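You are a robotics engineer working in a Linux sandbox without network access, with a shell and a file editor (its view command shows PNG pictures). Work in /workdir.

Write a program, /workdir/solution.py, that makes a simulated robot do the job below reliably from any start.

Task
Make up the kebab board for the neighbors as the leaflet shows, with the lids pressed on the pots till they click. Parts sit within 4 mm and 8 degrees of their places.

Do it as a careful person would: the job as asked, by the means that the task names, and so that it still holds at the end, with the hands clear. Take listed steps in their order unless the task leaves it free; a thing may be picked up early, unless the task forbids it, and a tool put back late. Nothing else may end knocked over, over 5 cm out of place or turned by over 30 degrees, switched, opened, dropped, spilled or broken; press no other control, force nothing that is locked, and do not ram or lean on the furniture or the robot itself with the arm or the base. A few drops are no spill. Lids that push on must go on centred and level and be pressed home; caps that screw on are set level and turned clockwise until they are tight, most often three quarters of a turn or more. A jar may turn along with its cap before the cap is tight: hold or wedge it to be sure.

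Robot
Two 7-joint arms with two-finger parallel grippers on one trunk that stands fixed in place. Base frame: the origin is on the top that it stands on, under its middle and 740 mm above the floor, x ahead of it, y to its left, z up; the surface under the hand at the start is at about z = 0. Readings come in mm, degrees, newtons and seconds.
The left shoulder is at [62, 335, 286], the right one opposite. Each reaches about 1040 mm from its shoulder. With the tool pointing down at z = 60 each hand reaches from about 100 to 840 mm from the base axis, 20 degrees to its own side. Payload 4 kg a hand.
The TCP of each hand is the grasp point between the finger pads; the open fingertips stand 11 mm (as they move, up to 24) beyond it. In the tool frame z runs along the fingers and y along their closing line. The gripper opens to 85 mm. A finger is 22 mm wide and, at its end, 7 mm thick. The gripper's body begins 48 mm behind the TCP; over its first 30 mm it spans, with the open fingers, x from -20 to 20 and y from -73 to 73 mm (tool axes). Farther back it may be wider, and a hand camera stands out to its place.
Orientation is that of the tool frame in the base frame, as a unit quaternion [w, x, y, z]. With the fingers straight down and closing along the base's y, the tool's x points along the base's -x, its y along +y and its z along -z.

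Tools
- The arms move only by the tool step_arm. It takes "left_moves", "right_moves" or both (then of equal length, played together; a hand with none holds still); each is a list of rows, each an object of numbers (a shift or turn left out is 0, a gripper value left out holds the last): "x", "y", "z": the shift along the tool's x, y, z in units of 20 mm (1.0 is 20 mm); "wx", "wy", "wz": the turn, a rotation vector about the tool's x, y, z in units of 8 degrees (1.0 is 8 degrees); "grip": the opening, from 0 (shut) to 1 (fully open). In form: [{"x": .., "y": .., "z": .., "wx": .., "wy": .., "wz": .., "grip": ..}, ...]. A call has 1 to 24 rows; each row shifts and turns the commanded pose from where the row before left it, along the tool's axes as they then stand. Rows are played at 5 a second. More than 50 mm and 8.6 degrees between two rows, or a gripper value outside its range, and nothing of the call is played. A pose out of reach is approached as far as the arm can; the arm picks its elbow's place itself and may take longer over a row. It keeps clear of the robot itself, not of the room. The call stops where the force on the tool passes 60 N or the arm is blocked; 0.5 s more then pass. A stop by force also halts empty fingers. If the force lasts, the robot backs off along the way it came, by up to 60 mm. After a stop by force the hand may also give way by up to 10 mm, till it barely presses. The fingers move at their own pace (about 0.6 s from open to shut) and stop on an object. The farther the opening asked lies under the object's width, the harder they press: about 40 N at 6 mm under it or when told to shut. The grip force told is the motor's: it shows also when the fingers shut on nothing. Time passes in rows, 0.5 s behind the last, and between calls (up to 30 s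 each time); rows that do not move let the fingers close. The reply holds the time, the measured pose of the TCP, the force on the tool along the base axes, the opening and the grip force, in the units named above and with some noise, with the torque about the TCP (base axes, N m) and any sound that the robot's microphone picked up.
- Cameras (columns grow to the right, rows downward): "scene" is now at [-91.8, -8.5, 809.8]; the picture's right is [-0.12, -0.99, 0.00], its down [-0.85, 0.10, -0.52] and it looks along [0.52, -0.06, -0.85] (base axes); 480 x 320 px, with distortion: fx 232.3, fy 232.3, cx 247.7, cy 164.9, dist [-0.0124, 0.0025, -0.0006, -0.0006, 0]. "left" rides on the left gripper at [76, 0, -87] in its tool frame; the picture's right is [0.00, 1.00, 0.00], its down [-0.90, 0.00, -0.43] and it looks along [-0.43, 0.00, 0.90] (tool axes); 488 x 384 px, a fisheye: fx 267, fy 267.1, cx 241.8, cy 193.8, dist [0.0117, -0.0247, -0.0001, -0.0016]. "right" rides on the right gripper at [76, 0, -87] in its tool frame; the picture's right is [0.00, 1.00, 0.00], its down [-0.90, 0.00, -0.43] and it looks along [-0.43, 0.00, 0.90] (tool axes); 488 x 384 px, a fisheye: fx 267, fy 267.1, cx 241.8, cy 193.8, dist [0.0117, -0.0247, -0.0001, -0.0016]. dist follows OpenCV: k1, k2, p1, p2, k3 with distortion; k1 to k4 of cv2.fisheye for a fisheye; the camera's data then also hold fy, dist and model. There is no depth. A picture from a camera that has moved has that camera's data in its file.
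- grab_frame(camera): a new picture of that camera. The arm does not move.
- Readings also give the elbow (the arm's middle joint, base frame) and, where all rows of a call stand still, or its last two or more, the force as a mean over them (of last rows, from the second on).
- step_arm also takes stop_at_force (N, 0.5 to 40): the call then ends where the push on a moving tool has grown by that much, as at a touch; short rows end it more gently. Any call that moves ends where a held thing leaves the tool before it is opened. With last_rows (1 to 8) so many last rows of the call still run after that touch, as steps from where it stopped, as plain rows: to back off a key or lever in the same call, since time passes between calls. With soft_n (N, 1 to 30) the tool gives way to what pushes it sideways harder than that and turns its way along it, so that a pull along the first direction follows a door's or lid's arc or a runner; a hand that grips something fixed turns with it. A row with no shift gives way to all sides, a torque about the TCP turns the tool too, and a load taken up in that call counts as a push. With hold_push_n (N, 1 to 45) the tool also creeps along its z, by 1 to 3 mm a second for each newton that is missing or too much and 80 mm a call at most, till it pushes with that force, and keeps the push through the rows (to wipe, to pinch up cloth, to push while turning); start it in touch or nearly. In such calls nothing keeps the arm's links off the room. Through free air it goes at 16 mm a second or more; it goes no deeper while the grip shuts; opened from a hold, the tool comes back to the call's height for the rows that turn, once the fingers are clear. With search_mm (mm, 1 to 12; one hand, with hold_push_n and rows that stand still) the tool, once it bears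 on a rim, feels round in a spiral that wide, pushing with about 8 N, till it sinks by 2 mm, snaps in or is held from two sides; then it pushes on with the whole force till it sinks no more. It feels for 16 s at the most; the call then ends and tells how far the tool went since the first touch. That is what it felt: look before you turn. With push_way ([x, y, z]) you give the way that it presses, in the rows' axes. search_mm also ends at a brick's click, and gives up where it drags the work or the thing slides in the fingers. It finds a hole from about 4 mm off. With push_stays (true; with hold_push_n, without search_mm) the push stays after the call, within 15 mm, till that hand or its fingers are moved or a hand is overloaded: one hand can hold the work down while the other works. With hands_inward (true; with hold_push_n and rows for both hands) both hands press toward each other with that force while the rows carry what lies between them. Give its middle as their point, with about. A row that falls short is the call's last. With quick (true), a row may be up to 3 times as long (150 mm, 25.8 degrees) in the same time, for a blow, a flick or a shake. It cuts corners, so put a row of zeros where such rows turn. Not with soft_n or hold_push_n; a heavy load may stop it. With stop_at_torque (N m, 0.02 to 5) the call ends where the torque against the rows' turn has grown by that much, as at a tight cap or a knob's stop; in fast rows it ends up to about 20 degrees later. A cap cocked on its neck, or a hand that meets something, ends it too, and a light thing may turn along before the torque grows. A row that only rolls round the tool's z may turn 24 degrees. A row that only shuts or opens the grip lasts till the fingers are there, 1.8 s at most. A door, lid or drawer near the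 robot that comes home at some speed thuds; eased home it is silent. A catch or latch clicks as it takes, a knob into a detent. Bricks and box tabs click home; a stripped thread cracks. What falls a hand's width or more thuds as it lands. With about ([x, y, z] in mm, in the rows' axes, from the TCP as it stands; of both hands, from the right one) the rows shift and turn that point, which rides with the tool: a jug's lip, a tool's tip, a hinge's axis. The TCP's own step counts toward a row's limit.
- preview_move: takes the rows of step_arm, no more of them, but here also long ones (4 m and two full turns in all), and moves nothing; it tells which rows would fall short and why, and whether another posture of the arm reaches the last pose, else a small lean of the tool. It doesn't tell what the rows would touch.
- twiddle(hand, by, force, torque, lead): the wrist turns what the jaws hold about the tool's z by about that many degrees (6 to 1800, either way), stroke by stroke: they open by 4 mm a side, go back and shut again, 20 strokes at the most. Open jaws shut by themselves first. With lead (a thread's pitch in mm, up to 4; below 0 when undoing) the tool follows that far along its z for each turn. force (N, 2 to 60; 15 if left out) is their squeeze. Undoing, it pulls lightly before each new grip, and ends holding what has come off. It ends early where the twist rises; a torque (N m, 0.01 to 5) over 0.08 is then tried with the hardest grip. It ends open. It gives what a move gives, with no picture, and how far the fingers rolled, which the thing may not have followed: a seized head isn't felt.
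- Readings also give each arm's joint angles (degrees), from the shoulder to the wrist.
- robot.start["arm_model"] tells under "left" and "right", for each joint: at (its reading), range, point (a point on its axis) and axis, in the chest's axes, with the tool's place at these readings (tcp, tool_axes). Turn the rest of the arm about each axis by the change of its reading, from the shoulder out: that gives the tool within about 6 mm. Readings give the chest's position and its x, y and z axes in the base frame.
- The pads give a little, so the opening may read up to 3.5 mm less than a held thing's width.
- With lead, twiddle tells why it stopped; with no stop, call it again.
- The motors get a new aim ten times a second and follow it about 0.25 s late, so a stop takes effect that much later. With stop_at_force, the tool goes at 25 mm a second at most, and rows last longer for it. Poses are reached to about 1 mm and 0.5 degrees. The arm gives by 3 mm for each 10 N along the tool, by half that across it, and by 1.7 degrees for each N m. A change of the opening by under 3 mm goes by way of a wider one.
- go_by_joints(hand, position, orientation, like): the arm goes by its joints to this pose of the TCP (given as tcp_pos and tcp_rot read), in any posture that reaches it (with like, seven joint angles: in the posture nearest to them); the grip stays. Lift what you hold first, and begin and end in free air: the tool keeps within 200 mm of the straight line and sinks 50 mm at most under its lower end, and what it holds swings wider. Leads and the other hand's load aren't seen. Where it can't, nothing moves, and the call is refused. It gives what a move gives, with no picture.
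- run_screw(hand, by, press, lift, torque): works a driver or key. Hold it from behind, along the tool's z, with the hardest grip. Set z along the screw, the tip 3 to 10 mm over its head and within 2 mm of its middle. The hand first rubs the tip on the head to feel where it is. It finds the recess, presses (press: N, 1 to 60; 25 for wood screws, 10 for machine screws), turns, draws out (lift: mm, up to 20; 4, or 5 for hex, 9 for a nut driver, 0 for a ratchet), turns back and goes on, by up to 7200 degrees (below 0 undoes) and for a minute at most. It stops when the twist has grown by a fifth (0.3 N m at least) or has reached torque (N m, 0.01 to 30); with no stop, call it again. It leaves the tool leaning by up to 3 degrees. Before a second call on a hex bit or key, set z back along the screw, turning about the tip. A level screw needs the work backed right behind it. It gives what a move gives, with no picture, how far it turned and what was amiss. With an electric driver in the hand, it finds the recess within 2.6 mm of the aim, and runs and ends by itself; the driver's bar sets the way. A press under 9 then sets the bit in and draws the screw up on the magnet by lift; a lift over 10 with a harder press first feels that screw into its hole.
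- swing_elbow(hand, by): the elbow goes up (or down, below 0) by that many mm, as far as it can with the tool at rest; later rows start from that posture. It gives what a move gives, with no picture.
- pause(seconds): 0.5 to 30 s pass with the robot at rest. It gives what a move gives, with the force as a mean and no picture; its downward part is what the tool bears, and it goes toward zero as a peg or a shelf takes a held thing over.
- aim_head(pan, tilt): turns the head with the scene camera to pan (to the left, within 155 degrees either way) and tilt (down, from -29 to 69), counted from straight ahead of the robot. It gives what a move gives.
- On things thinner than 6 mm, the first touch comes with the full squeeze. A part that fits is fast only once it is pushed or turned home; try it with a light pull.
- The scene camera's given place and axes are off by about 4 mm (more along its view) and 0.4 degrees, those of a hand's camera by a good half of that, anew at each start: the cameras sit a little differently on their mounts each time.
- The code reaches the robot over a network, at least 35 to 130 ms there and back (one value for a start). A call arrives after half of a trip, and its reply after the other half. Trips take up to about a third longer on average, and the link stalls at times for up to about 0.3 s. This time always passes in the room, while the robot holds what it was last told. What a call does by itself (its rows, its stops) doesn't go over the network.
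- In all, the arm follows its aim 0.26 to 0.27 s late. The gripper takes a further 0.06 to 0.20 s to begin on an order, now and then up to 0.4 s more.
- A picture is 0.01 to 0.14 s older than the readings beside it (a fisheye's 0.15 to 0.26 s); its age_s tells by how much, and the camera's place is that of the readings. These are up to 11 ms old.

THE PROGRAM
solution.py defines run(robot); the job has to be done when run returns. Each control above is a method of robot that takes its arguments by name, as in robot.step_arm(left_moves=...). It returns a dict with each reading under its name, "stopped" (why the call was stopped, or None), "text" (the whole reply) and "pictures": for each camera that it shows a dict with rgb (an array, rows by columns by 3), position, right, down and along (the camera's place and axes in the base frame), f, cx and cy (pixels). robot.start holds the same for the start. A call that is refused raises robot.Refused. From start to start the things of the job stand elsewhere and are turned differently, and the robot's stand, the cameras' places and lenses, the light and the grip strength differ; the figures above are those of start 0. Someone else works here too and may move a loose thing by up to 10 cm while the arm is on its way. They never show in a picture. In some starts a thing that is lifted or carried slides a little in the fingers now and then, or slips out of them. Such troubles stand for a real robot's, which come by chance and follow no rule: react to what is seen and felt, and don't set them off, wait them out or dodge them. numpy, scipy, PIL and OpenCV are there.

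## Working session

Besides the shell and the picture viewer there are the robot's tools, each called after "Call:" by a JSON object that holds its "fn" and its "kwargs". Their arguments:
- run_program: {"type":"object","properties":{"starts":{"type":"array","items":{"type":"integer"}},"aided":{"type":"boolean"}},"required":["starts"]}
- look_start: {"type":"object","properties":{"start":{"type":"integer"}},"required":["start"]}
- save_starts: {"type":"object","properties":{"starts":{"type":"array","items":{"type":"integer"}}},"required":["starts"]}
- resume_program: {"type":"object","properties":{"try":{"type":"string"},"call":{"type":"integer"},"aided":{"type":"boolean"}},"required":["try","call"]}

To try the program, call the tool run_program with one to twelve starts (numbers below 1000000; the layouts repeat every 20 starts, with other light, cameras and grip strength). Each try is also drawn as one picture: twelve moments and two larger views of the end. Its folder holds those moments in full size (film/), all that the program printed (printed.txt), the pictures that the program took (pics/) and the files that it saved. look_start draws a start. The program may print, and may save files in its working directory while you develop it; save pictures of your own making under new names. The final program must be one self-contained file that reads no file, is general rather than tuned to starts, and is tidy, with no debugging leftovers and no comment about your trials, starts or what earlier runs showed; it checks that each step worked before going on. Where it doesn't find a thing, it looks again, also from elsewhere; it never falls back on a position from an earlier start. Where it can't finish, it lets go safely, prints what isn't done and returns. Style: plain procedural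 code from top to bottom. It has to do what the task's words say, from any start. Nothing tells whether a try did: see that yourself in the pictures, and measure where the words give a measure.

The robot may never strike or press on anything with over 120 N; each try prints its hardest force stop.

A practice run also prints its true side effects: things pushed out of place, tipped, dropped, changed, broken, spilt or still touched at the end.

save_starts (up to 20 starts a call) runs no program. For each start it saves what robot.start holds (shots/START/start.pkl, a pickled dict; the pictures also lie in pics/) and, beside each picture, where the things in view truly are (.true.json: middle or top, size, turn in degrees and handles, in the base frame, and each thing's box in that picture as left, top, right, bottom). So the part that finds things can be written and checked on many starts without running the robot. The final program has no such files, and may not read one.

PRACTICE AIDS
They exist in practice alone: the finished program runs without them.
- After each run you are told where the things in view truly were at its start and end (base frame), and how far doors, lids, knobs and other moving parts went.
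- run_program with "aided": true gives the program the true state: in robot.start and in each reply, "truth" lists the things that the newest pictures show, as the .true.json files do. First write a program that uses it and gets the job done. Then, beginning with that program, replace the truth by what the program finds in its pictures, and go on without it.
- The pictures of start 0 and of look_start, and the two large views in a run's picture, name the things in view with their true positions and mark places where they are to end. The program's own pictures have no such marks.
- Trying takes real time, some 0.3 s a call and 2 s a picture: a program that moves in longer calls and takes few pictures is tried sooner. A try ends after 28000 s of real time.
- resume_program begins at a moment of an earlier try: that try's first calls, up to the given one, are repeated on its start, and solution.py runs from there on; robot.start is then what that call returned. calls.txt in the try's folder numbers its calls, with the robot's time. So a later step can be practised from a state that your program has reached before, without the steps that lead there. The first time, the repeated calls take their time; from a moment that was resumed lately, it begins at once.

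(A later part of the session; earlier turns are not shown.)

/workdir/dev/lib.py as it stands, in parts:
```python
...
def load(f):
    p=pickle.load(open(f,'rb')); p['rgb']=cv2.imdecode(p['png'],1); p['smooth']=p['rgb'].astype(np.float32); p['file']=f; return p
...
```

Call:
{"fn": "run_program", "kwargs": {"starts": [0,1,2], "aided": true}}

```text
start 0: the program ran to its end; ended at 130 s after 91 calls; force stops 0; side effects: kb rest0 is still touched; picture: runs/010_start0/film.png
truly, at the start (base frame, mm): serving board middle [334.0, -17.0, 14.0], turned -89.0 degrees; skewer rest middle [509.0, 342.0, 31.0], turned -88.0 degrees; skewer rest middle [549.0, 343.0, 31.0], turned -88.0 degrees; lamb kebab middle [334.0, 445.0, 17.0], turned -18.0 degrees; lamb kebab middle [319.0, 395.0, 17.0], turned -17.0 degrees; lamb kebab middle [304.0, 344.0, 17.0], turned -15.0 degrees; lamb kebab middle [290.0, 293.0, 17.0], turned -14.0 degrees; rice pot middle [309.0, -379.0, 21.0], turned -59.0 degrees; toasted pita middle [443.0, -337.0, 47.0], turned -94.0 degrees; tzatziki pot middle [320.0, -265.0, 21.0], turned 80.0 degrees; toasted pita middle [436.0, -437.0, 47.0], turned -94.0 degrees; harissa pot middle [230.0, -535.0, 21.0], turned 30.0 degrees; toasted pita middle [429.0, -537.0, 47.0], turned -94.0 degrees; pot lid middle [604.0, -454.0, 5.0], turned 135.0 degrees; pot lid middle [629.0, -356.0, 5.0], turned -111.0 degrees; pot lid middle [166.0, -290.0, 5.0], turned 64.0 degrees
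truly, at the end (base frame, mm): serving board middle [334.0, -17.0, 14.0], turned -89.0 degrees; skewer rest middle [409.0, 76.0, 80.0], turned -89.0 degrees; skewer rest middle [549.0, 343.0, 31.0], turned -88.0 degrees; lamb kebab middle [334.0, 445.0, 17.0], turned -18.0 degrees; lamb kebab middle [319.0, 395.0, 17.0], turned -17.0 degrees; lamb kebab middle [304.0, 344.0, 17.0], turned -15.0 degrees; lamb kebab middle [290.0, 293.0, 17.0], turned -14.0 degrees; rice pot middle [309.0, -379.0, 21.0], turned -59.0 degrees; toasted pita middle [443.0, -337.0, 47.0], turned -94.0 degrees; tzatziki pot middle [320.0, -265.0, 21.0], turned 80.0 degrees; toasted pita middle [436.0, -437.0, 47.0], turned -94.0 degrees; harissa pot middle [230.0, -535.0, 21.0], turned 30.0 degrees; toasted pita middle [429.0, -537.0, 47.0], turned -94.0 degrees; pot lid middle [604.0, -454.0, 5.0], turned 135.0 degrees; pot lid middle [629.0, -356.0, 5.0], turned -111.0 degrees; pot lid middle [166.0, -290.0, 5.0], turned 64.0 degrees
Traceback (most recent call last):
  File "solution.py", line 1110, in harness
    try: job(Proxy(robot))
         ~~~^^^^^^^^^^^^^^
  File "solution.py", line 1066, in job
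    do_step(step)
    ~~~~~~~^^^^^^
  File "solution.py", line 1141, in g
    r=f(*a,**k)
  File "solution.py", line 1058, in do_step
    raise RuntimeError('the %s would not go in' % thing['kind'])
RuntimeError: the rest would not go in

start 1: the program ran to its end; ended at 265 s after 167 calls; force stops 0; side effects: kb rest1 is still touched; picture: runs/010_start1/film.png
truly, at the start (base frame, mm): serving board middle [293.0, -230.0, 14.0], turned -91.0 degrees; skewer rest middle [492.0, 179.0, 31.0], turned -82.0 degrees; skewer rest middle [532.0, 185.0, 31.0], turned -82.0 degrees; lamb kebab middle [326.0, 208.0, 17.0], turned -4.0 degrees; lamb kebab middle [276.0, 288.0, 13.0], turned 14.0 degrees; lamb kebab middle [295.0, 86.0, 17.0], turned 7.0 degrees; lamb kebab middle [644.0, 157.0, 13.0], turned -104.0 degrees; rice pot middle [275.0, -623.0, 21.0], turned -90.0 degrees; toasted pita middle [451.0, -476.0, 47.0], turned -90.0 degrees; tzatziki pot middle [102.0, -650.0, 21.0], turned -59.0 degrees; toasted pita middle [450.0, -576.0, 47.0], turned -90.0 degrees; harissa pot middle [374.0, -574.0, 21.0], turned 93.0 degrees; toasted pita middle [450.0, -676.0, 47.0], turned -90.0 degrees; pot lid middle [603.0, -652.0, 5.0], turned 101.0 degrees; pot lid middle [309.0, -737.0, 5.0], turned 42.0 degrees; pot lid middle [644.0, -526.0, 5.0], turned 46.0 degrees
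truly, at the end (base frame, mm): serving board middle [293.0, -230.0, 14.0], turned -91.0 degrees; skewer rest middle [459.0, 25.0, 31.0], turned -177.0 degrees; skewer rest middle [362.0, -5.0, 75.0], turned 127.0 degrees; lamb kebab middle [326.0, 208.0, 17.0], turned -4.0 degrees; lamb kebab middle [276.0, 288.0, 13.0], turned 14.0 degrees; lamb kebab middle [295.0, 86.0, 17.0], turned 8.0 degrees; lamb kebab middle [644.0, 157.0, 13.0], turned -104.0 degrees; rice pot middle [275.0, -623.0, 21.0], turned -90.0 degrees; toasted pita middle [451.0, -476.0, 47.0], turned -90.0 degrees; tzatziki pot middle [102.0, -650.0, 21.0], turned -59.0 degrees; toasted pita middle [450.0, -576.0, 47.0], turned -90.0 degrees; harissa pot middle [374.0, -574.0, 21.0], turned 93.0 degrees; toasted pita middle [450.0, -676.0, 47.0], turned -90.0 degrees; pot lid middle [603.0, -652.0, 5.0], turned 101.0 degrees; pot lid middle [309.0, -737.0, 5.0], turned 42.0 degrees; pot lid middle [644.0, -526.0, 5.0], turned 46.0 degrees
Traceback (most recent call last):
  File "solution.py", line 1110, in harness
    try: job(Proxy(robot))
         ~~~^^^^^^^^^^^^^^
  File "solution.py", line 1066, in job
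    do_step(step)
    ~~~~~~~^^^^^^
  File "solution.py", line 1141, in g
    r=f(*a,**k)
  File "solution.py", line 1058, in do_step
    raise RuntimeError('the %s would not go in' % thing['kind'])
RuntimeError: the rest would not go in

start 2: the program ran to its end; ended at 298 s after 196 calls; force stops 0; side effects: kb kebab2 is still touched; picture: runs/010_start2/film.png
truly, at the start (base frame, mm): serving board middle [307.0, 180.0, 14.0], turned -90.0 degrees; skewer rest middle [441.0, 550.0, 31.0], turned -98.0 degrees; skewer rest middle [480.0, 544.0, 31.0], turned -98.0 degrees; lamb kebab middle [235.0, 599.0, 17.0], turned 0.0 degrees; lamb kebab middle [621.0, 511.0, 13.0], turned -88.0 degrees; lamb kebab middle [199.0, 519.0, 17.0], turned -172.0 degrees; lamb kebab middle [240.0, 440.0, 17.0], turned 4.0 degrees; rice pot middle [124.0, -25.0, 21.0], turned 43.0 degrees; toasted pita middle [486.0, -109.0, 47.0], turned -92.0 degrees; tzatziki pot middle [189.0, -132.0, 21.0], turned -98.0 degrees; toasted pita middle [482.0, -209.0, 47.0], turned -92.0 degrees; harissa pot middle [366.0, -262.0, 21.0], turned 133.0 degrees; toasted pita middle [479.0, -309.0, 47.0], turned -92.0 degrees; pot lid middle [650.0, -107.0, 5.0], turned -6.0 degrees; pot lid middle [207.0, -237.0, 5.0], turned 143.0 degrees; pot lid middle [345.0, -121.0, 5.0], turned -75.0 degrees
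truly, at the end (base frame, mm): serving board middle [307.0, 180.0, 14.0], turned -90.0 degrees; skewer rest middle [383.0, 271.0, 39.0], turned -90.0 degrees; skewer rest middle [233.0, 272.0, 39.0], turned 90.0 degrees; lamb kebab middle [307.0, 196.0, 56.0], turned -1.0 degrees; lamb kebab middle [312.0, 244.0, 98.0], turned 0.0 degrees; lamb kebab middle [240.0, 440.0, 17.0], turned 4.0 degrees; rice pot middle [124.0, -25.0, 21.0], turned 43.0 degrees; toasted pita middle [486.0, -109.0, 47.0], turned -92.0 degrees; tzatziki pot middle [189.0, -132.0, 21.0], turned -98.0 degrees; toasted pita middle [482.0, -209.0, 47.0], turned -92.0 degrees; harissa pot middle [366.0, -262.0, 21.0], turned 133.0 degrees; toasted pita middle [479.0, -309.0, 47.0], turned -92.0 degrees; pot lid middle [650.0, -107.0, 5.0], turned -6.0 degrees; pot lid middle [207.0, -237.0, 5.0], turned 143.0 degrees; pot lid middle [345.0, -121.0, 5.0], turned -75.0 degrees; leaflet middle [558.0, 174.0, 133.0], turned -94.0 degrees
Traceback (most recent call last):
  File "solution.py", line 1110, in harness
    try: job(Proxy(robot))
         ~~~^^^^^^^^^^^^^^
  File "solution.py", line 1066, in job
    do_step(step)
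    ~~~~~~~^^^^^^
  File "solution.py", line 1141, in g
    r=f(*a,**k)
  File "solution.py", line 1053, in do_step
    if deliver(hand, thing, step):
       ~~~~~~~^^^^^^^^^^^^^^^^^^^
  File "solution.py", line 1141, in g
    r=f(*a,**k)
  File "solution.py", line 1003, in deliver
    travel(hand, raised(seat @ inv(thing['in_hand']), 80), load=load_of(thing))
    ~~~~~~^^^^^^^^^^^^^^^^^^^^^^^^^^^^^^^^^^^^^^^^^^^^^^^^^^^^^^^^^^^^^^^^^^^^^
  File "solution.py", line 706, in travel
    return fly(hand, goal, gap, load)
  File "solution.py", line 1106, in fly
    ok=_fly(hand,goal,*a,**k)
  File "solution.py", line 711, in fly
    arrived = play(hand, list(route(hand, goal, balls)), gap)
                              ~~~~~^^^^^^^^^^^^^^^^^^^
  File "solution.py", line 697, in route
    raise RuntimeError('no clear way for the %s hand' % hand)
RuntimeError: no clear way for the left hand
```

```bash
cd /workdir && for s in 0 1 2; do echo == $s; grep -v '^  File\|^    ' runs/010_start$s/log.txt | cut -c1-220 | head -70; done
```

```text
== 0
[17 t34 p5]   fit calibrate board q 0.77 v 1.00 moved [1.5 2.3 0.  0.  0.  0.3] err [-0.8 -3.5  0. ] yaw -0.4 tilt 0/0
[17 t34 p5]   fit calibrate board q 0.88 v 0.86 moved [-3.4  0.7  0.   0.   0.   0. ] err [-0.1 -0.2  0. ] yaw -0.4 tilt 0/0
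[30 t60 p9]   fit calibrate board q 0.80 v 0.91 moved [ 2.2 -0.6  0.   0.   0.  -0.1] err [-0.7 -2.3  0. ] yaw -0.6 tilt 0/0
[30 t60 p9]   fit calibrate board q 0.88 v 0.85 moved [-2.2  0.3  0.   0.   0.   0.1] err [-0.4 -0.2  0. ] yaw -0.5 tilt 0/0
[33 t68 p10] STEP 0 rest
[33 t68 p10]   plan rest [509. 342.  31.] cost 26 left lean 0
[33 t68 p10]   plan rest [549. 343.  31.] cost 26 left lean 0
[39 t76 p12]   fit pick rest q 0.73 v 1.00 moved [ 0.5 -0.7  0.4  0.   0.  -0.3] err [-0.7 -0.5  0.4] yaw -0.3 tilt 0/0
[41 t79 p12]   feel free [ -0.4  -0.  -40.5] at [508.  341.2  54.2] F [0.4, 1.0, 0.4]
[44 t83 p12]  pick -> ('left', 'gap', 8.0, array([506.9, 341.6, 155.5, 271.9,   0.3,  -0.2]))
[47 t87 p13]   fit measure rest q 0.72 v 0.76 moved [-0.  -0.2  0.1 -0.  -0.4  0.2] err [-0.1  0.2  0.3] yaw -0.5 tilt 1/1
[47 t87 p13]   fit measure board q 0.88 v 0.33 moved [-0.   0.8  0.   0.   0.   0.1] err [ 0.3 -0.1  0. ] yaw -0.4 tilt 0/0
[51 t90 p14]   fit measure rest q 0.71 v 0.76 moved [-0.3 -0.   0.2  0.   0.4  0. ] err [-0.3 -0.   0.8] yaw -0.3 tilt 0/0
[51 t90 p14]   fit measure board q 0.89 v 0.27 moved [0.4 0.2 0.  0.  0.  0.1] err [ 0.5 -0.5  0. ] yaw -0.3 tilt 0/0
[54 t92 p14] harness/job/do_step/deliver/feel/shift/move/play !! left hand out of reach, approached as far as the arm can: row 6 (row 6: joint 1, 7 at its end (1 is at the shoulder); short by 4.0 mm and 1.0 degrees)
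[54 t94 p14]   feel free [  0.    0.  -26.2] at [408.8  76.1  69.6] F [-2.2, -0.4, 0.8]
[55 t95 p14]  deliver -> False gap 8.0 [409.2  76.6  99.7 270.6  -0.   -0.2]
[56 t97 p14] FLY FAILED left [408.4  74.9 141.9 270.7   0.3  -0.1] off [  2.7   2.1 -13.3   0.3  -0.    0. ] [ 171.  -45.  110.  104.   47.   66. -168.]
[58 t98 p15]   fit measure rest q 0.73 v 0.76 moved [ 0.2 -0.  -0.1 -0.  -0.2 -0. ] err [-0.3  0.1  0.1] yaw -0.3 tilt 0/0
[58 t98 p15]   fit measure board q 0.89 v 0.33 moved [-0.2 -0.4  0.   0.   0.  -0.1] err [ 0.  -0.4  0. ] yaw -0.4 tilt 0/0
[62 t101 p16]   fit measure rest q 0.71 v 0.76 moved [-0.1  0.   0.2  0.   0.2  0. ] err [-0.5  0.5  0.9] yaw -0.3 tilt 0/0
[62 t101 p16]   fit measure board q 0.90 v 0.27 moved [ 0.1 -0.2  0.   0.   0.   0. ] err [-0.2 -0.4  0. ] yaw -0.4 tilt 0/0
[64 t102 p16] harness/job/do_step/deliver/feel/shift/move/play !! left hand out of reach, approached as far as the arm can: row 7 (row 7: joint 1, 7 at its end (1 is at the shoulder); short by 5.0 mm and 1.0 degrees)
[64 t104 p16]   feel free [  0.    0.  -25.9] at [408.7  76.2  67.6] F [-2.3, -2.0, 0.6]
[65 t105 p16]  deliver -> False gap 8.0 [409.6  77.8  96.5 270.2   0.2  -0.4]
[66 t107 p16] FLY FAILED left [407.8  74.9 141.9 270.6   0.3  -0.1] off [ 2.   2.1 -9.1  0.3 -0.6  0.4] [ 171.  -45.  110.  105.   47.   65. -168.]
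[68 t108 p17]   fit measure rest q 0.72 v 0.76 moved [ 0.3 -0.  -0.3  0.  -0.4  0.1] err [-0.3 -0.1  0.9] yaw 0.3 tilt 1/1
[68 t108 p17]   fit measure board q 0.89 v 0.33 moved [ 0.1  0.2  0.   0.   0.  -0. ] err [ 0.  -0.5  0. ] yaw -0.4 tilt 0/0
[73 t112 p18]   fit measure rest q 0.71 v 0.76 moved [-0.3 -0.   0.2  0.   0.4 -0. ] err [-0.   0.4  0.5] yaw 0.4 tilt 0/0
[73 t112 p18]   fit measure board q 0.90 v 0.27 moved [-0.2 -0.1  0.   0.   0.   0.1] err [-0.1 -0.3  0. ] yaw -0.4 tilt 0/0
[75 t113 p18] harness/job/do_step/deliver/feel/shift/move/play !! left hand out of reach, approached as far as the arm can: row 7 (row 7: joint 1, 7 at its end (1 is at the shoulder); short by 4.0 mm and 1.0 degrees)
[75 t115 p18]   feel free [  0.    0.  -26.2] at [408.7  76.   67. ] F [-2.6, 0.0, 0.1]
[76 t116 p18]  deliver -> False gap 8.0 [410.3  77.1  97.3 270.4   0.3  -0.5]
[77 t118 p18] FLY FAILED left [407.9  75.  141.9 270.6   0.3  -0.1] off [ 2.   1.7 -9.4  0.3 -0.6  0.2] [ 171.  -45.  110.  105.   47.   65. -168.]
[79 t119 p19]   fit measure rest q 0.72 v 0.76 moved [ 0.2  0.  -0.2 -0.  -0.3  0. ] err [-0.6  0.2  0.2] yaw 0.5 tilt 1/1
[79 t119 p19]   fit measure board q 0.89 v 0.33 moved [ 0.2  0.2  0.   0.   0.  -0. ] err [ 0.1 -0.5  0. ] yaw -0.4 tilt 0/0
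[85 t124 p20]   fit measure rest q 0.71 v 0.76 moved [-0.2 -0.   0.2 -0.   0.2 -0. ] err [ 0.1 -0.1  0.9] yaw 0.5 tilt 0/1
[85 t124 p20]   fit measure board q 0.88 v 0.27 moved [-0.1  0.3  0.   0.   0.   0.1] err [ 0.4 -0.3  0. ] yaw -0.3 tilt 0/0
[90 t129 p20]   feel touch [  0.    0.  -25.9] at [408.6  75.7  72.9] F [-0.4, -0.3, -0.8]
[91 t130 p20]  deliver -> False gap 8.0 [408.7  74.9 103.5 270.5   0.1  -0.2]
[91 t130 p20] Traceback (most recent call last):
RuntimeError: the rest would not go in

[91 t130 p20] end; cpu 6 wall 239
== 1
[18 t34 p5]   fit calibrate board q 0.86 v 1.00 moved [ 7.2 -4.1  0.   0.   0.   0.3] err [-1.5 -2.5  0. ] yaw 0.0 tilt 0/0
[18 t34 p5]   fit calibrate board q 0.86 v 0.86 moved [-3.  2.  0.  0.  0.  0.] err [0.6 0.4 0. ] yaw 0.1 tilt 0/0
[33 t67 p9]   fit calibrate board q 0.73 v 0.79 moved [ 0.3 -4.6  0.   0.   0.  -0.4] err [-4.   0.2  0. ] yaw -0.3 tilt 0/0
[33 t67 p9]   fit calibrate board q 0.87 v 0.84 moved [-0.4  4.6  0.   0.   0.  -0. ] err [0.6 0.5 0. ] yaw -0.3 tilt 0/0
[36 t72 p10] STEP 0 rest
[36 t72 p10]   plan rest [492. 179.  31.] cost 26 left lean 0
[36 t72 p10]   plan rest [532. 185.  31.] cost 26 left lean 0
[42 t81 p12]   fit pick rest q 0.71 v 1.00 moved [0.6 0.7 0.  0.  0.  0.6] err [ 0.8 -0.5  0. ] yaw 0.6 tilt 0/0
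[44 t84 p12]   feel free [ -0.5  -0.4 -40.3] at [492.7 178.7  54.2] F [-0.1, -0.2, -0.2]
[47 t88 p12]  pick -> ('left', 'gap', 7.8, array([493. , 179.5, 154.8, 278.4,  -0.3,   0. ]))
[48 t88 p12] harness/job/do_step/deliver/travel/fly/fly/play !! left hand out of reach, approached as far as the arm can: row 13 (row 13: joint 1 at its end (1 is at the shoulder); short by 16.0 mm and 8.0 degrees)
[49 t91 p12] harness/job/do_step/deliver/travel/fly/fly/play !! left hand out of reach, approached as far as the arm can: row 1 (row 1: joint 1 at its end (1 is at the shoulder); short by 6.0 mm and 4.0 degrees)
[49 t92 p12] FLY FAILED left [ 370.7 -139.5  142.3   88.5   -0.1   -0.1] off [-174.1  -71.6  -13.4   -0.3    0.5  -99.9] [175. -63.  93.  93.  63.  85. -95.]
[51 t93 p13]   fit measure rest q 0.69 v 0.71 moved [-0.1  0.2  0.5  0.   0.1  0. ] err [-0.3 -0.7  0.3] yaw 0.5 tilt 1/1
[51 t93 p13]   fit measure board q 0.78 v 0.48 moved [1.2 1.8 0.  0.  0.  0.3] err [ 2.3 -0.7  0. ] yaw -0.0 tilt 0/0
[52 t93 p13] harness/job/do_step/deliver/settle/move/play !! left hand out of reach, approached as far as the arm can: row 1 (row 1: joint 1 at its end (1 is at the shoulder); short by 11.0 mm and 5.0 degrees)
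[53 t94 p13] harness/job/do_step/deliver/settle/move/play !! left hand out of reach, approached as far as the arm can: row 1 (row 1: joint 1 at its end (1 is at the shoulder); short by 11.0 mm and 5.0 degrees)
[54 t95 p13] harness/job/do_step/deliver/settle/move/play !! left hand out of reach, approached as far as the arm can: row 1 (row 1: joint 1 at its end (1 is at the shoulder); short by 11.0 mm and 5.0 degrees)
[55 t96 p13] harness/job/do_step/deliver/settle/move/play !! left hand out of reach, approached as far as the arm can: row 1 (row 1: joint 1 at its end (1 is at the shoulder); short by 12.0 mm and 5.0 degrees)
[56 t97 p13] harness/job/do_step/deliver/settle/move/play !! left hand out of reach, approached as far as the arm can: row 1 (row 1: joint 1 at its end (1 is at the shoulder); short by 10.0 mm and 5.0 degrees)
[58 t98 p14]   fit measure rest q 0.72 v 0.71 moved [-0.   0.3 -0.   0.   0.   0.2] err [-0.4 -0.5  0.7] yaw 0.2 tilt 1/1
[58 t98 p14]   fit measure board q 0.76 v 0.48 moved [-0.6  0.2  0.   0.   0.   0.1] err [ 2.5 -0.1  0. ] yaw 0.1 tilt 0/0
[59 t98 p14] harness/job/do_step/deliver/settle/move/play !! left hand out of reach, approached as far as the arm can: row 1 (row 1: joint 1 at its end (1 is at the shoulder); short by 11.0 mm and 5.0 degrees)
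[60 t100 p14] harness/job/do_step/deliver/settle/move/play !! left hand out of reach, approached as far as the arm can: row 1 (row 1: joint 1 at its end (1 is at the shoulder); short by 12.0 mm and 5.0 degrees)
[61 t100 p14] harness/job/do_step/deliver/settle/move/play !! left hand out of reach, approached as far as the arm can: row 1 (row 1: joint 1 at its end (1 is at the shoulder); short by 10.0 mm and 4.0 degrees)
[62 t101 p14] harness/job/do_step/deliver/settle/move/play !! left hand out of reach, approached as far as the arm can: row 1 (row 1: joint 1 at its end (1 is at the shoulder); short by 11.0 mm and 5.0 degrees)
[63 t102 p14] harness/job/do_step/deliver/settle/move/play !! left hand out of reach, approached as far as the arm can: row 1 (row 1: joint 1 at its end (1 is at the shoulder); short by 12.0 mm and 5.0 degrees)
[65 t111 p14]   feel free [  0.    0.  -95.6] at [455.2  26.6  59.4] F [0.2, 0.0, 0.1]
[67 t113 p14]  deliver -> True gap 28.1 [453.4  30.4 169.8 182.7   2.    1. ]
[70 t116 p15]   fit verify rest q 0.33 v 0.64 moved [ 0.5 -0.3 -0.3 -0.1 -1.2 -0.6] err [ -86.7 -163.9    7.7] yaw 85.5 tilt 1/5
[70 t116 p15] STEP 1 rest
[70 t116 p15]   plan rest [532. 185.  31.] cost 2 left lean 0
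[71 t116 p15] harness/job/do_step/pick/travel/fly/fly/play !! left hand out of reach, approached as far as the arm can: row 4 (row 4: joint 1 at its end (1 is at the shoulder); short by 10.0 mm and 0.0 degrees)
[71 t120 p15] FLY FAILED left [532.  185.  163.8 278.    0.   -0. ] off [-140.2 -110.7 -155.1   -2.4   -0.6   97.2] [175. -47.  90.  77.  48.  96. -77.]
[76 t126 p17]   fit pick rest q 0.69 v 1.00 moved [ 0.8  0.4 -0.   0.   0.   0.6] err [ 0.5 -0.7 -0. ] yaw 0.6 tilt 0/0
[77 t128 p17]   feel free [  0.    0.1 -39.7] at [532.1 184.1  53.5] F [0.4, 0.0, -0.4]
[80 t132 p17]  pick -> ('left', 'gap', 7.9, array([531.9, 184. , 154.6, 278.4,   0.2,  -0.1]))
[81 t132 p17] harness/job/do_step/deliver/travel/fly/fly/play !! left hand out of reach, approached as far as the arm can: row 13 (row 13: joint 1 at its end (1 is at the shoulder); short by 18.0 mm and 8.0 degrees)
[82 t135 p17] harness/job/do_step/deliver/travel/fly/fly/play !! left hand out of reach, approached as far as the arm can: row 1 (row 1: joint 1 at its end (1 is at the shoulder); short by 16.0 mm and 7.0 degrees)
[82 t136 p17] FLY FAILED left [ 222.  -136.9  141.7   88.8    0.2   -0. ] off [-174.6 -167.2  -12.6    0.2    0.6 -101.7] [ 176.  -58.   95.  102.   60.   80. -104.]
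[84 t137 p18]   fit measure rest q 0.71 v 0.71 moved [-0.1  0.4  0.3  0.   0.2  0.1] err [ 0.1  0.  -0. ] yaw -0.1 tilt 1/0
[84 t137 p18]   fit measure board q 0.79 v 0.39 moved [-0.  -0.2  0.   0.   0.   0. ] err [ 2.2 -0.1  0. ] yaw 0.1 tilt 0/0
[85 t137 p18] harness/job/do_step/deliver/settle/move/play !! left hand out of reach, approached as far as the arm can: row 1 (row 1: joint 1 at its end (1 is at the shoulder); short by 13.0 mm and 5.0 degrees)
[86 t138 p18] harness/job/do_step/deliver/settle/move/play !! left hand out of reach, approached as far as the arm can: row 1 (row 1: joint 1 at its end (1 is at the shoulder); short by 12.0 mm and 4.0 degrees)
[87 t139 p18] harness/job/do_step/deliver/settle/move/play !! left hand out of reach, approached as far as the arm can: row 1 (row 1: joint 1 at its end (1 is at the shoulder); short by 14.0 mm and 5.0 degrees)
[88 t140 p18] harness/job/do_step/deliver/settle/move/play !! left hand out of reach, approached as far as the arm can: row 1 (row 1: joint 1 at its end (1 is at the shoulder); short by 13.0 mm and 4.0 degrees)
[89 t141 p18] harness/job/do_step/deliver/settle/move/play !! left hand out of reach, approached as far as the arm can: row 1 (row 1: joint 1 at its end (1 is at the shoulder); short by 13.0 mm and 5.0 degrees)
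[91 t142 p19]   fit measure rest q 0.70 v 0.72 moved [-0.   0.1  0.  -0.  -0.   0.1] err [ 0.  -0.7  0. ] yaw 0.3 tilt 2/2
[91 t142 p19]   fit measure board q 0.81 v 0.40 moved [0.7 0.1 0.  0.  0.  0. ] err [ 2.3 -0.8  0. ] yaw 0.1 tilt 0/0
[92 t142 p19] harness/job/do_step/deliver/settle/move/play !! left hand out of reach, approached as far as the arm can: row 1 (row 1: joint 1 at its end (1 is at the shoulder); short by 14.0 mm and 5.0 degrees)
[93 t143 p19] harness/job/do_step/deliver/settle/move/play !! left hand out of reach, approached as far as the arm can: row 1 (row 1: joint 1 at its end (1 is at the shoulder); short by 13.0 mm and 5.0 degrees)
[94 t144 p19] harness/job/do_step/deliver/settle/move/play !! left hand out of reach, approached as far as the arm can: row 1 (row 1: joint 1 at its end (1 is at the shoulder); short by 14.0 mm and 5.0 degrees)
[95 t145 p19] harness/job/do_step/deliver/settle/move/play !! left hand out of reach, approached as far as the arm can: row 1 (row 1: joint 1 at its end (1 is at the shoulder); short by 14.0 mm and 5.0 degrees)
[96 t146 p19] harness/job/do_step/deliver/settle/move/play !! left hand out of reach, approached as far as the arm can: row 1 (row 1: joint 1 at its end (1 is at the shoulder); short by 15.0 mm and 6.0 degrees)
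[97 t147 p19] harness/job/do_step/deliver/feel/shift/move/play !! left hand out of reach, approached as far as the arm can: row 7 (row 7: joint 1 at its end (1 is at the shoulder); short by 4.0 mm and 0.0 degrees)
[98 t151 p19]   feel free [  0.    0.  -94.3] at [387.1  28.  110.1] F [-0.4, -0.3, -0.8]
[99 t152 p19]  deliver -> False gap 7.9 [385.5  27.  140.3 183.3   2.7   0.5]
[100 t152 p19] harness/job/do_step/deliver/travel/fly/fly/play !! left hand out of reach, approached as far as the arm can: row 8 (row 8: joint 1 at its end (1 is at the shoulder); short by 40.0 mm and 2.0 degrees)
[101 t158 p19] harness/job/do_step/deliver/travel/fly/fly/play !! left hand out of reach, approached as far as the arm can: row 1 (row 1: joint 1 at its end (1 is at the shoulder); short by 5.0 mm and 4.0 degrees)
[101 t159 p19] FLY FAILED left [ 222.4 -137.6  141.4   88.7    0.2   -0.2] off [-191.1 -141.9 -280.2    1.2    0.8 -106.4] [176. -30.  97.  70.  32. 104. -84.]
[103 t160 p20]   fit measure rest q 0.74 v 0.72 moved [-0.1 -0.1  0.  -0.  -0.  -0. ] err [-0.9 -0.3  0.6] yaw 0.6 tilt 1/1
[103 t160 p20]   fit measure board q 0.79 v 0.85 moved [-1.2 -0.1  0.   0.   0.  -0. ] err [2.3 0.4 0. ] yaw 0.1 tilt 0/0
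[104 t160 p20] harness/job/do_step/deliver/settle/move/play !! left hand out of reach, approached as far as the arm can: row 2 (row 2: joint 1 at its end (1 is at the shoulder); short by 23.0 mm and 6.0 degrees)
[105 t162 p20] harness/job/do_step/deliver/settle/move/play !! left hand out of reach, approached as far as the arm can: row 2 (row 2: joint 1 at its end (1 is at the shoulder); short by 23.0 mm and 6.0 degrees)
[106 t162 p20] harness/job/do_step/deliver/settle/move/play !! left hand out of reach, approached as far as the arm can: row 1 (row 1: joint 1 at its end (1 is at the shoulder); short by 11.0 mm and 3.0 degrees)
[107 t163 p20] harness/job/do_step/deliver/settle/move/play !! left hand out of reach, approached as far as the arm can: row 1 (row 1: joint 1 at its end (1 is at the shoulder); short by 16.0 mm and 4.0 degrees)
[108 t164 p20] harness/job/do_step/deliver/settle/move/play !! left hand out of reach, approached as far as the arm can: row 1 (row 1: joint 1 at its end (1 is at the shoulder); short by 16.0 mm and 4.0 degrees)
[110 t166 p21]   fit measure rest q 0.74 v 0.71 moved [-0.  -0.   0.1 -0.   0.   0. ] err [-0.1 -0.2  0. ] yaw 0.4 tilt 2/2
[110 t166 p21]   fit measure board q 0.83 v 0.89 moved [ 0.1  0.8  0.   0.   0.  -0. ] err [3.  0.2 0. ] yaw 0.1 tilt 0/0
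[111 t166 p21] harness/job/do_step/deliver/settle/move/play !! left hand out of reach, approached as far as the arm can: row 1 (row 1: joint 1 at its end (1 is at the shoulder); short by 19.0 mm and 5.0 degrees)
== 2
[18 t36 p5]   fit calibrate board q 0.68 v 0.88 moved [11.7 -7.3  0.   0.   0.   0.2] err [-3.1 -2.5  0. ] yaw -0.1 tilt 0/0
[18 t36 p5]   fit calibrate board q 0.88 v 0.85 moved [-2.5  2.9  0.   0.   0.  -0.2] err [-0.2 -0.1  0. ] yaw -0.4 tilt 0/0
[32 t63 p9]   fit calibrate board q 0.83 v 0.94 moved [-2.2  0.2  0.   0.   0.   0.1] err [0.1 2.1 0. ] yaw -0.3 tilt 0/0
[32 t63 p9]   fit calibrate board q 0.90 v 0.86 moved [ 2.1 -0.2  0.   0.   0.  -0.1] err [-0.1  0.   0. ] yaw -0.4 tilt 0/0
[36 t73 p10] STEP 0 rest
[36 t73 p10]   plan rest [441. 550.  31.] cost 6295 left lean 0
[36 t73 p10]   plan rest [480. 544.  31.] cost 6295 left lean 0
[42 t80 p12]   fit pick rest q 0.76 v 1.00 moved [ 0.2 -0.1  0.6  0.   0.  -0.1] err [-0.1 -0.2  0.6] yaw -0.1 tilt 0/0
[45 t84 p12]   feel free [  0.6  -0.6 -40.1] at [440.7 549.3  53.6] F [-0.4, 0.6, -0.5]
[48 t88 p12]  pick -> ('left', 'gap', 8.1, array([442.3, 550.2, 154.9, 262. ,  -0.4,  -0.1]))
[50 t98 p12] FLY FAILED left [382.4 272.1 141.   89.7  -0.4  -0.1] off [ 7.8 -1.2 -4.   0.1 -0.1 -0.3] [ 23.  16.  14. 122.  -6.  42.  85.]
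[52 t99 p13]   fit measure rest q 0.72 v 0.79 moved [ 0.2  0.6 -0.2  0.  -0.  -0. ] err [-0.8  0.7 -0.2] yaw -0.1 tilt 0/0
[52 t99 p13]   fit measure board q 0.88 v 0.38 moved [0.  0.1 0.  0.  0.  0. ] err [-0.  0.  0.] yaw -0.3 tilt 0/0
[57 t103 p14]   fit measure rest q 0.71 v 0.77 moved [-0.2  0.1  0.2  0.   0.1  0.1] err [-1.1  0.8  0.3] yaw -0.2 tilt 0/0
[57 t103 p14]   fit measure board q 0.88 v 0.22 moved [-0.5 -0.6  0.   0.   0.  -0.1] err [-0.7  0.6  0. ] yaw -0.4 tilt 0/0
[63 t109 p14]   feel touch [  0.   0. -26.] at [382.9 272.8  71.9] F [0.4, -0.8, 0.0]
[64 t110 p14]  deliver -> False gap 8.1 [382.  274.7 101.4  89.6  -0.3  -0.2]
[68 t123 p15]   fit measure rest q 0.71 v 0.77 moved [-0.1  0.1  0.4  0.  -0.3  0. ] err [ 0.4 -0.3  0.7] yaw 0.3 tilt 1/1
[68 t123 p15]   fit measure board q 0.90 v 0.33 moved [ 0.7  0.6  0.   0.   0.  -0. ] err [-0.  -0.1  0. ] yaw -0.5 tilt 0/0
[72 t126 p16]   fit measure rest q 0.69 v 0.77 moved [ 0.  -0.1 -0.  -0.1 -0.   0. ] err [0.8 0.  1.1] yaw 0.3 tilt 0/0
[72 t126 p16]   fit measure board q 0.90 v 0.27 moved [0.3 0.5 0.  0.  0.  0.1] err [ 0.4 -0.4  0. ] yaw -0.4 tilt 0/0
[73 t129 p16]   feel touch [  0.    0.  -26.1] at [383.4 269.7  61.5] F [-0.5, 0.1, 0.1]
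[75 t131 p16]  deliver -> True gap 28.0 [383.8 268.4 173.3 269.5  -0.1   0.1]
[78 t134 p17]   fit verify rest q 0.76 v 1.00 moved [ 0.6 -0.3  0.2  0.2 -0.5  0.1] err [-0.2 -0.6  0.2] yaw -0.3 tilt 1/0
[78 t134 p17] STEP 1 rest
[78 t134 p17]   plan rest [480. 544.  31.] cost 1250 left lean 20
[84 t143 p19]   fit pick rest q 0.69 v 1.00 moved [-0.4  1.   0.4  0.   0.  -0.5] err [1.  0.2 0.4] yaw -0.5 tilt 0/0
[86 t146 p19]   feel free [ -1.9 -13.3 -37.6] at [479.5 545.9  57.4] F [0.0, 1.1, 0.4]
[89 t150 p19]  pick -> ('left', 'gap', 8.1, array([481.3, 569.8, 153. , 261.5,   0.1, -19.8]))
[93 t162 p20]   fit measure rest q 0.70 v 0.65 moved [ 0.7  0.5 -0.4  0.1 -0.2 -0.4] err [0.2 0.5 0.2] yaw -0.1 tilt 0/0
[93 t162 p20]   fit measure board q 0.88 v 0.09 moved [ 0.3 -0.7  0.   0.   0.  -0.1] err [-0.2 -0.8  0. ] yaw -0.5 tilt 0/0
[100 t167 p21]   fit measure rest q 0.73 v 0.64 moved [-0.1  0.1  0.  -0.   0.1  0.1] err [-0.9  1.1  0.3] yaw -0.6 tilt 0/0
[100 t167 p21]   fit measure board q 0.86 v 0.06 moved [-1.4 -0.5  0.   0.   0.  -0.1] err [-0.7  0.7  0. ] yaw -0.6 tilt 0/0
[102 t171 p21]   feel touch [  0.    0.  -25.3] at [233.1 270.4  65.6] F [-0.2, 0.2, 0.5]
[104 t173 p21]  deliver -> True gap 27.8 [234.2 234.7 169.5  89.5   0.1 -19.9]
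[107 t176 p22]   fit verify rest q 0.74 v 1.00 moved [-1.2 -0.1  0.2  0.4  0.   0.3] err [-0.8  0.2  0.2] yaw -0.3 tilt 0/0
[107 t176 p22] STEP 2 kebab
[107 t176 p22]   plan kebab [235. 599.  17.] cost 4634 left lean 10
[107 t176 p22]   plan kebab [621. 511.  13.] cost 4892 left lean 8
[107 t176 p22]   plan kebab [199. 519.  17.] cost 4645 left lean 10
[107 t176 p22]   plan kebab [240. 440.  17.] cost 5151 left lean 16
[113 t186 p24]   fit pick kebab q 0.70 v 1.00 moved [ 0.5  0.4  0.5  0.   0.  -0.2] err [0.5 0.4 0.5] yaw -0.2 tilt 0/0
[116 t190 p24]   feel free [  6.9  -0.4 -39.3] at [233.3 600.4  31.5] F [0.1, -0.3, -0.2]
[119 t194 p24]  pick -> ('left', 'gap', 29.0, array([221.3, 601.2, 132.3, 179.7,  -0.3,  10.2]))
[122 t203 p25]   fit measure kebab q 0.67 v 0.83 moved [ 0.1 -0.4  1.1 -0.2  0.6 -0.4] err [ 0.5 -0.3  0.7] yaw -0.3 tilt 1/1
[122 t203 p25]   fit measure board q 0.87 v 0.50 moved [0.8 0.5 0.  0.  0.  0.3] err [-0.3 -0.2  0. ] yaw -0.3 tilt 0/0
[126 t206 p26]   fit measure kebab q 0.66 v 0.83 moved [-0.1 -0.1  0.1 -0.   0.  -0. ] err [-0.4 -0.6  1.6] yaw -0.5 tilt 0/1
[126 t206 p26]   fit measure board q 0.86 v 0.41 moved [ 0.4 -0.3  0.   0.   0.   0. ] err [-0.6 -0.5  0. ] yaw -0.3 tilt 0/0
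[127 t208 p26]   feel touch [  0.    0.  -23.6] at [304.8 196.2  69.6] F [0.6, 0.2, 3.6]
[129 t212 p26]  deliver -> True gap 42.0 [282.  194.9 179.3 179.5  -0.7  11.2]
[132 t214 p27]   fit verify kebab q 0.62 v 0.83 moved [ 0.7 -0.3  0.5 -0.1 -0.5 -0.4] err [0.2 0.2 0.5] yaw 0.3 tilt 1/1
[132 t214 p27] STEP 3 kebab
[132 t214 p27]   plan kebab [621. 511.  13.] cost 4898 left lean 8
[132 t214 p27]   plan kebab [199. 519.  17.] cost 4883 left lean 10
[132 t214 p27]   plan kebab [240. 440.  17.] cost 5141 left lean 16
[139 t226 p29]   fit pick kebab q 0.69 v 1.00 moved [-0.2 -0.1  0.6  0.   0.  -0.3] err [0.2 0.1 0.6] yaw -0.3 tilt 0/0
[141 t229 p29]   feel free [ -6.7  -1.5 -38.8] at [200.5 519.9  32.3] F [0.3, 0.1, 0.5]
[144 t233 p29]  pick -> ('left', 'gap', 29.3, array([211.7, 523.3, 133. , 367.9,   0.2,  10.1]))
[148 t248 p30]   fit measure kebab q 0.67 v 0.83 moved [ 0.4 -0.3  1.  -0.2  0.8  0.3] err [0.7 0.1 1.4] yaw -0.2 tilt 1/1
[148 t248 p30]   fit measure board q 0.86 v 0.53 moved [-0.1  0.4  0.   0.   0.  -0.1] err [-0.2 -0.5  0. ] yaw -0.4 tilt 0/0
[150 t254 p30] harness/job/do_step/deliver/settle/move/play !! left hand out of reach, approached as far as the arm can: row 1 (row 1: joint 4 at its end (1 is at the shoulder); short by 5.0 mm and 1.0 degrees)
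[155 t258 p31]   fit measure kebab q 0.65 v 0.83 moved [-0.2 -0.2  0.3 -0.1  0.  -0. ] err [-0.2 -1.   1.3] yaw -0.5 tilt 1/1
[155 t258 p31]   fit measure board q 0.87 v 0.37 moved [ 0.1 -0.1  0.   0.   0.   0.1] err [-0.3 -0.5  0. ] yaw -0.2 tilt 0/0
[156 t258 p31] harness/job/do_step/deliver/settle/move/play !! left hand out of reach, approached as far as the arm can: row 1 (row 1: joint 4 at its end (1 is at the shoulder); short by 4.0 mm and 1.0 degrees)
[159 t261 p31] harness/job/do_step/deliver/settle/move/play !! left hand out of reach, approached as far as the arm can: row 1 (row 1: joint 4 at its end (1 is at the shoulder); short by 5.0 mm and 1.0 degrees)
[161 t263 p31] harness/job/do_step/deliver/feel/shift/move/play !! left hand out of reach, approached as far as the arm can: row 2 (row 2: joint 4 at its end (1 is at the shoulder); short by 4.0 mm and 0.0 degrees)
[161 t264 p31]   feel free [  0.    0.  -24.6] at [307.9 246.3  86.5] F [-0.8, 0.0, 0.2]
[162 t265 p31]  deliver -> False gap 29.3 [309.4 246.6 115.6 179.9  -0.4  10.2]
[163 t268 p31] FLY FAILED left [304.7 247.  149.4 179.8  -0.   11. ] off [ 28.4  17.6 -22.9   1.   -3.8   0.5] [ -38.   46. -102.  129.   56.   72.  -91.]
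[165 t269 p32]   fit measure kebab q 0.68 v 0.83 moved [-0.2  0.1 -0.4  0.1 -0.2  0.1] err [ 0.3 -0.8  1.2] yaw -0.4 tilt 4/3
```

```bash
cd /workdir && cat > dev/j.py <<'E'
import pickle,sys,numpy as np
np.set_printoptions(precision=0,suppress=True,linewidth=200)
L=pickle.load(open(sys.argv[1]+'/calls.pkl','rb')); h=sys.argv[2]; a,b=int(sys.argv[3]),int(sys.argv[4]); last=None
for c in L:
    if not a<=c['n']<=b: continue
    r=c['r']; p=np.array(r[h+'_tcp_pos'])
    if last is not None and np.abs(p-last).max()<(0.5 if len(sys.argv)<6 else -1): continue
    last=p; print(c['n'],'t%.1f'%r['t'],c['name'],'/'.join(c['stack'][2:]),p.round(1).tolist(),np.array(r[h+'_joint angles']),np.array(r[h+'_elbow']),'gap',r[h+'_finger_gap'],r['stopped'] or '')
E
python3 dev/j.py runs/010_start0 left 0 56; python3 dev/j.py runs/010_start2 left 44 64; python3 - <<'E'
import pickle
d=pickle.load(open('/workdir/shots/0/start.pkl','rb')); print(d['arm_model']['left']); print(d['text'][-600:])
E
```

```text
1 t4.4 step_arm survey/park/fly/fly/play [279.1, 659.9, 335.5] [-38.  12.  24.  88.  -5.  81. 122.] [124. 392. 696.] gap 85.2 
2 t10.1 step_arm survey/park/fly/fly/play [279.4, 659.2, 335.5] [-38.  12.  24.  88.  -5.  81. 122.] [124. 392. 696.] gap 85.2 
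6 t18.8 step_arm survey/calibrate/view/travel/fly/fly/play [361.5, -14.9, 228.0] [ 28.  28. -32.  90.  16.  67. 109.] [234. 246. 657.] gap 85.2 
7 t19.9 pause survey/calibrate/view [361.9, -14.8, 228.9] [ 28.  28. -32.  90.  16.  67. 110.] [238. 245. 661.] gap 85.2 
9 t23.6 step_arm survey/calibrate/view/travel/fly/fly/play [327.8, 10.6, 178.3] [ 41.  24. -13. 103.   6.  54.  26.] [191. 222. 672.] gap 85.2 
10 t24.7 pause survey/calibrate/view [327.7, 10.6, 178.8] [ 40.  24. -13. 103.   6.  54.  26.] [191. 222. 672.] gap 85.2 
12 t27.9 step_arm survey/calibrate/view/travel/fly/fly/play [301.7, -10.6, 218.0] [ 55.  20.   1.  99.  -0.  61. -37.] [149. 216. 682.] gap 85.2 
13 t28.9 pause survey/calibrate/view [301.8, -10.1, 218.2] [ 55.  20.   1.  99.  -0.  61. -37.] [149. 216. 682.] gap 85.2 
15 t32.7 step_arm survey/calibrate/view/travel/fly/fly/play [320.2, -46.2, 158.4] [  67.   30.   18.   98.  -11.   55. -113.] [144. 141. 653.] gap 85.2 
18 t39.5 step_arm survey/calibrate/view/travel/park/fly/fly/play [277.8, 661.7, 336.1] [ 68. -33.  91.  89.  33.  90. -37.] [-11. 542. 642.] gap 85.2 
19 t45.3 step_arm survey/calibrate/view/travel/fly/fly/play [278.0, 661.2, 336.3] [ 68. -33.  91.  89.  33.  90. -37.] [-11. 543. 643.] gap 85.2 
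34 t72.2 step_arm do_step/pick/travel/fly/fly/play [509.9, 339.9, 161.7] [ 141.  -38.  124.  100.   36.   61. -121.] [269. 480. 620.] gap 85.2 
35 t73.3 pause do_step/pick [509.9, 340.1, 162.2] [ 141.  -38.  124.  100.   36.   61. -121.] [269. 480. 620.] gap 85.2 
37 t74.7 step_arm do_step/pick/move/play [509.6, 343.2, 94.1] [ 144.  -44.  130.  104.   42.   53. -126.] [304. 488. 589.] gap 27.8 
38 t75.8 pause do_step/pick [509.6, 343.0, 94.6] [ 144.  -44.  130.  104.   42.   53. -126.] [302. 489. 590.] gap 27.8 
40 t76.7 step_arm do_step/pick/settle/move/play [508.7, 341.5, 94.7] [ 144.  -44.  130.  104.   42.   53. -126.] [301. 484. 593.] gap 27.8 
41 t79.2 step_arm do_step/pick/feel/shift/move/play [508.0, 341.2, 54.2] [ 146.  -48.  133.  107.   47.   47. -130.] [323. 488. 575.] gap 27.9 
43 t81.8 step_arm do_step/pick/shift/move/play [507.5, 341.7, 84.9] [ 144.  -45.  130.  106.   44.   51. -127.] [305. 488. 586.] gap 8.0 
44 t83.0 step_arm do_step/pick/withdraw/move/play [506.9, 341.6, 155.5] [ 141.  -38.  124.  101.   36.   60. -121.] [269. 480. 616.] gap 8.0 
45 t85.8 step_arm do_step/deliver/travel/fly/fly/play [407.5, 76.0, 143.2] [ 175.  -40.  120.  106.   41.   58. -163.] [326. 340. 613.] gap 8.0 
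48 t88.3 step_arm do_step/deliver/settle/move/play [408.2, 76.4, 82.8] [ 175.  -51.  117.  109.   55.   58. -175.] [382. 344. 554.] gap 8.0 
49 t89.1 step_arm do_step/deliver/settle/move/play [408.3, 75.3, 83.8] [ 175.  -51.  117.  108.   55.   58. -175.] [383. 342. 555.] gap 8.0 
50 t90.2 pause do_step/deliver/measure [408.8, 75.3, 83.7] [ 175.  -51.  117.  108.   55.   58. -174.] [383. 342. 555.] gap 8.0 
52 t91.3 step_arm do_step/deliver/settle/move/play [408.5, 74.4, 82.7] [ 175.  -51.  117.  109.   56.   58. -175.] [383. 341. 556.] gap 8.0 
54 t93.9 step_arm do_step/deliver/feel/shift/move/play [408.8, 76.1, 69.6] [ 175.  -52.  118.  109.   57.   56. -175.] [390. 342. 548.] gap 8.0 
55 t95.0 step_arm do_step/deliver/shift/move/play [409.2, 76.6, 99.7] [ 174.  -50.  115.  108.   53.   60. -173.] [374. 350. 563.] gap 8.0 
56 t96.6 step_arm do_step/deliver/travel/fly/fly/play [410.4, 77.7, 155.2] [ 171.  -45.  110.  104.   47.   66. -168.] [348. 362. 585.] gap 8.0 
44 t81.7 step_arm do_step/pick/settle/move/play [440.3, 550.4, 94.5] [  4.  43.  54. 106. -42.  54. -13.] [346. 316. 593.] gap 27.6 
45 t84.2 step_arm do_step/pick/feel/shift/move/play [440.7, 549.3, 53.6] [  2.  46.  50. 108. -47.  49. -10.] [369. 326. 571.] gap 27.6 
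47 t87.2 step_arm do_step/pick/shift/move/play [441.5, 549.5, 82.4] [  4.  44.  52. 106. -43.  53. -12.] [356. 319. 586.] gap 8.1 
48 t88.5 step_arm do_step/pick/withdraw/move/play [442.3, 550.2, 154.9] [  8.  38.  59. 102. -36.  62. -18.] [322. 304. 615.] gap 8.1 
49 t96.8 step_arm do_step/deliver/travel/fly/fly/play [485.1, 261.9, 200.0] [ 11.  26.  13.  95. -16.  66. 101.] [246. 299. 664.] gap 8.1 
50 t97.9 step_arm do_step/deliver/travel/fly/fly/play [383.5, 264.3, 145.0] [ 23.  16.  14. 122.  -6.  42.  85.] [172. 290. 688.] gap 8.1 
53 t100.3 step_arm do_step/deliver/settle/move/play [384.9, 276.2, 80.6] [ 18.  25.  11. 127.  -9.  28.  91.] [233. 281. 666.] gap 8.1 
54 t101.1 step_arm do_step/deliver/settle/move/play [383.1, 273.2, 81.7] [ 18.  25.  11. 127. -10.  28.  91.] [232. 277. 671.] gap 8.1 
55 t101.9 step_arm do_step/deliver/settle/move/play [382.8, 272.0, 81.5] [ 19.  25.  11. 127.  -9.  29.  90.] [233. 278. 667.] gap 8.1 
58 t103.9 step_arm do_step/deliver/settle/move/play [381.6, 272.1, 82.1] [ 19.  25.  11. 128.  -9.  28.  90.] [227. 279. 668.] gap 8.1 
59 t104.7 step_arm do_step/deliver/settle/move/play [383.2, 272.3, 81.8] [ 19.  25.  11. 127.  -9.  28.  90.] [230. 279. 665.] gap 8.1 
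60 t105.5 step_arm do_step/deliver/settle/move/play [381.8, 272.1, 82.5] [ 19.  25.  11. 127.  -9.  28.  90.] [226. 278. 668.] gap 8.1 
61 t106.2 step_arm do_step/deliver/settle/move/play [381.9, 272.1, 82.0] [ 19.  25.  11. 127.  -9.  29.  90.] [228. 278. 668.] gap 8.1 
63 t108.8 step_arm do_step/deliver/feel/shift/move/play [382.9, 272.8, 71.9] [ 19.  26.  12. 128. -11.  27.  92.] [238. 272. 664.] gap 8.1 stopped in row 6 (left hand): the force on the tool changed by as much as was asked; the commanded pose now lies on the row's line, as far along as the tool got
64 t109.9 step_arm do_step/deliver/shift/move/play [382.0, 274.7, 101.4] [ 20.  22.  14. 126.  -9.  33.  90.] [210. 278. 676.] gap 8.1 
{'at': [20.01, 27.38, -22.39, 82.04, 10.57, 72.65, 136.7], 'range': [[-175.0, 175.0], [-126.0, 126.0], [-175.0, 175.0], [2.0, 145.0], [-175.0, 175.0], [-117.0, 117.0], [-175.0, 175.0]], 'point': [[60.0, 330.0, -128.3], [61.8, 335.1, 0.0], [154.9, 307.9, 186.8], [241.8, 270.0, 374.8], [382.6, 128.8, 313.7], [456.1, 59.4, 282.1], [456.0, 59.2, 114.7]], 'axis': [[0.0, 0.0, -1.0], [0.3422, 0.9396, 0.0], [0.4322, -0.1574, 0.888], [0.6341, 0.7531, -0.1752], [0.6948, -0.6544, -0.2982], [0.6856, 0.728, -0.0001], [0.0, 0.0, -1.0]], 'slides': [False, False, False, False, False, False, False], 'tcp': [456.0, 59.2, -27.4], 'tool_axes': [[-1.0, -0.0004, 0.0], [-0.0004, 1.0, 0.0], [0.0, 0.0, -1.0]]}
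 -1.0]
left_torque: [0.0, -0.01, 0.01]
left_finger_gap: 85.2
left_grip_force: 0.0
left_joint angles: [20.0, 27.4, -22.4, 82.0, 10.6, 72.6, 136.7]
left_elbow: [243.1, 270.9, 659.3]
right_tcp_pos: [461.8, -286.9, 261.3]
right_tcp_rot: [0.0, 0.0, 1.0, 0.0]
right_ft_force: [0.8, 0.3, -0.1]
right_torque: [0.0, 0.01, 0.01]
right_finger_gap: 85.4
right_grip_force: 0.0
right_joint angles: [-42.2, 41.5, -85.3, 95.3, 41.7, 82.9, 132.1]
right_elbow: [255.0, -523.6, 606.0]
chest position: [-0.1, 0.1, 285.9]
chest axes: [[1.0, 0.0004, 0.0], [-0.0004, 1.0, 0.0], [0.0, 0.0, 1.0]]
head pan, tilt: [-7.1, 58.7]
```

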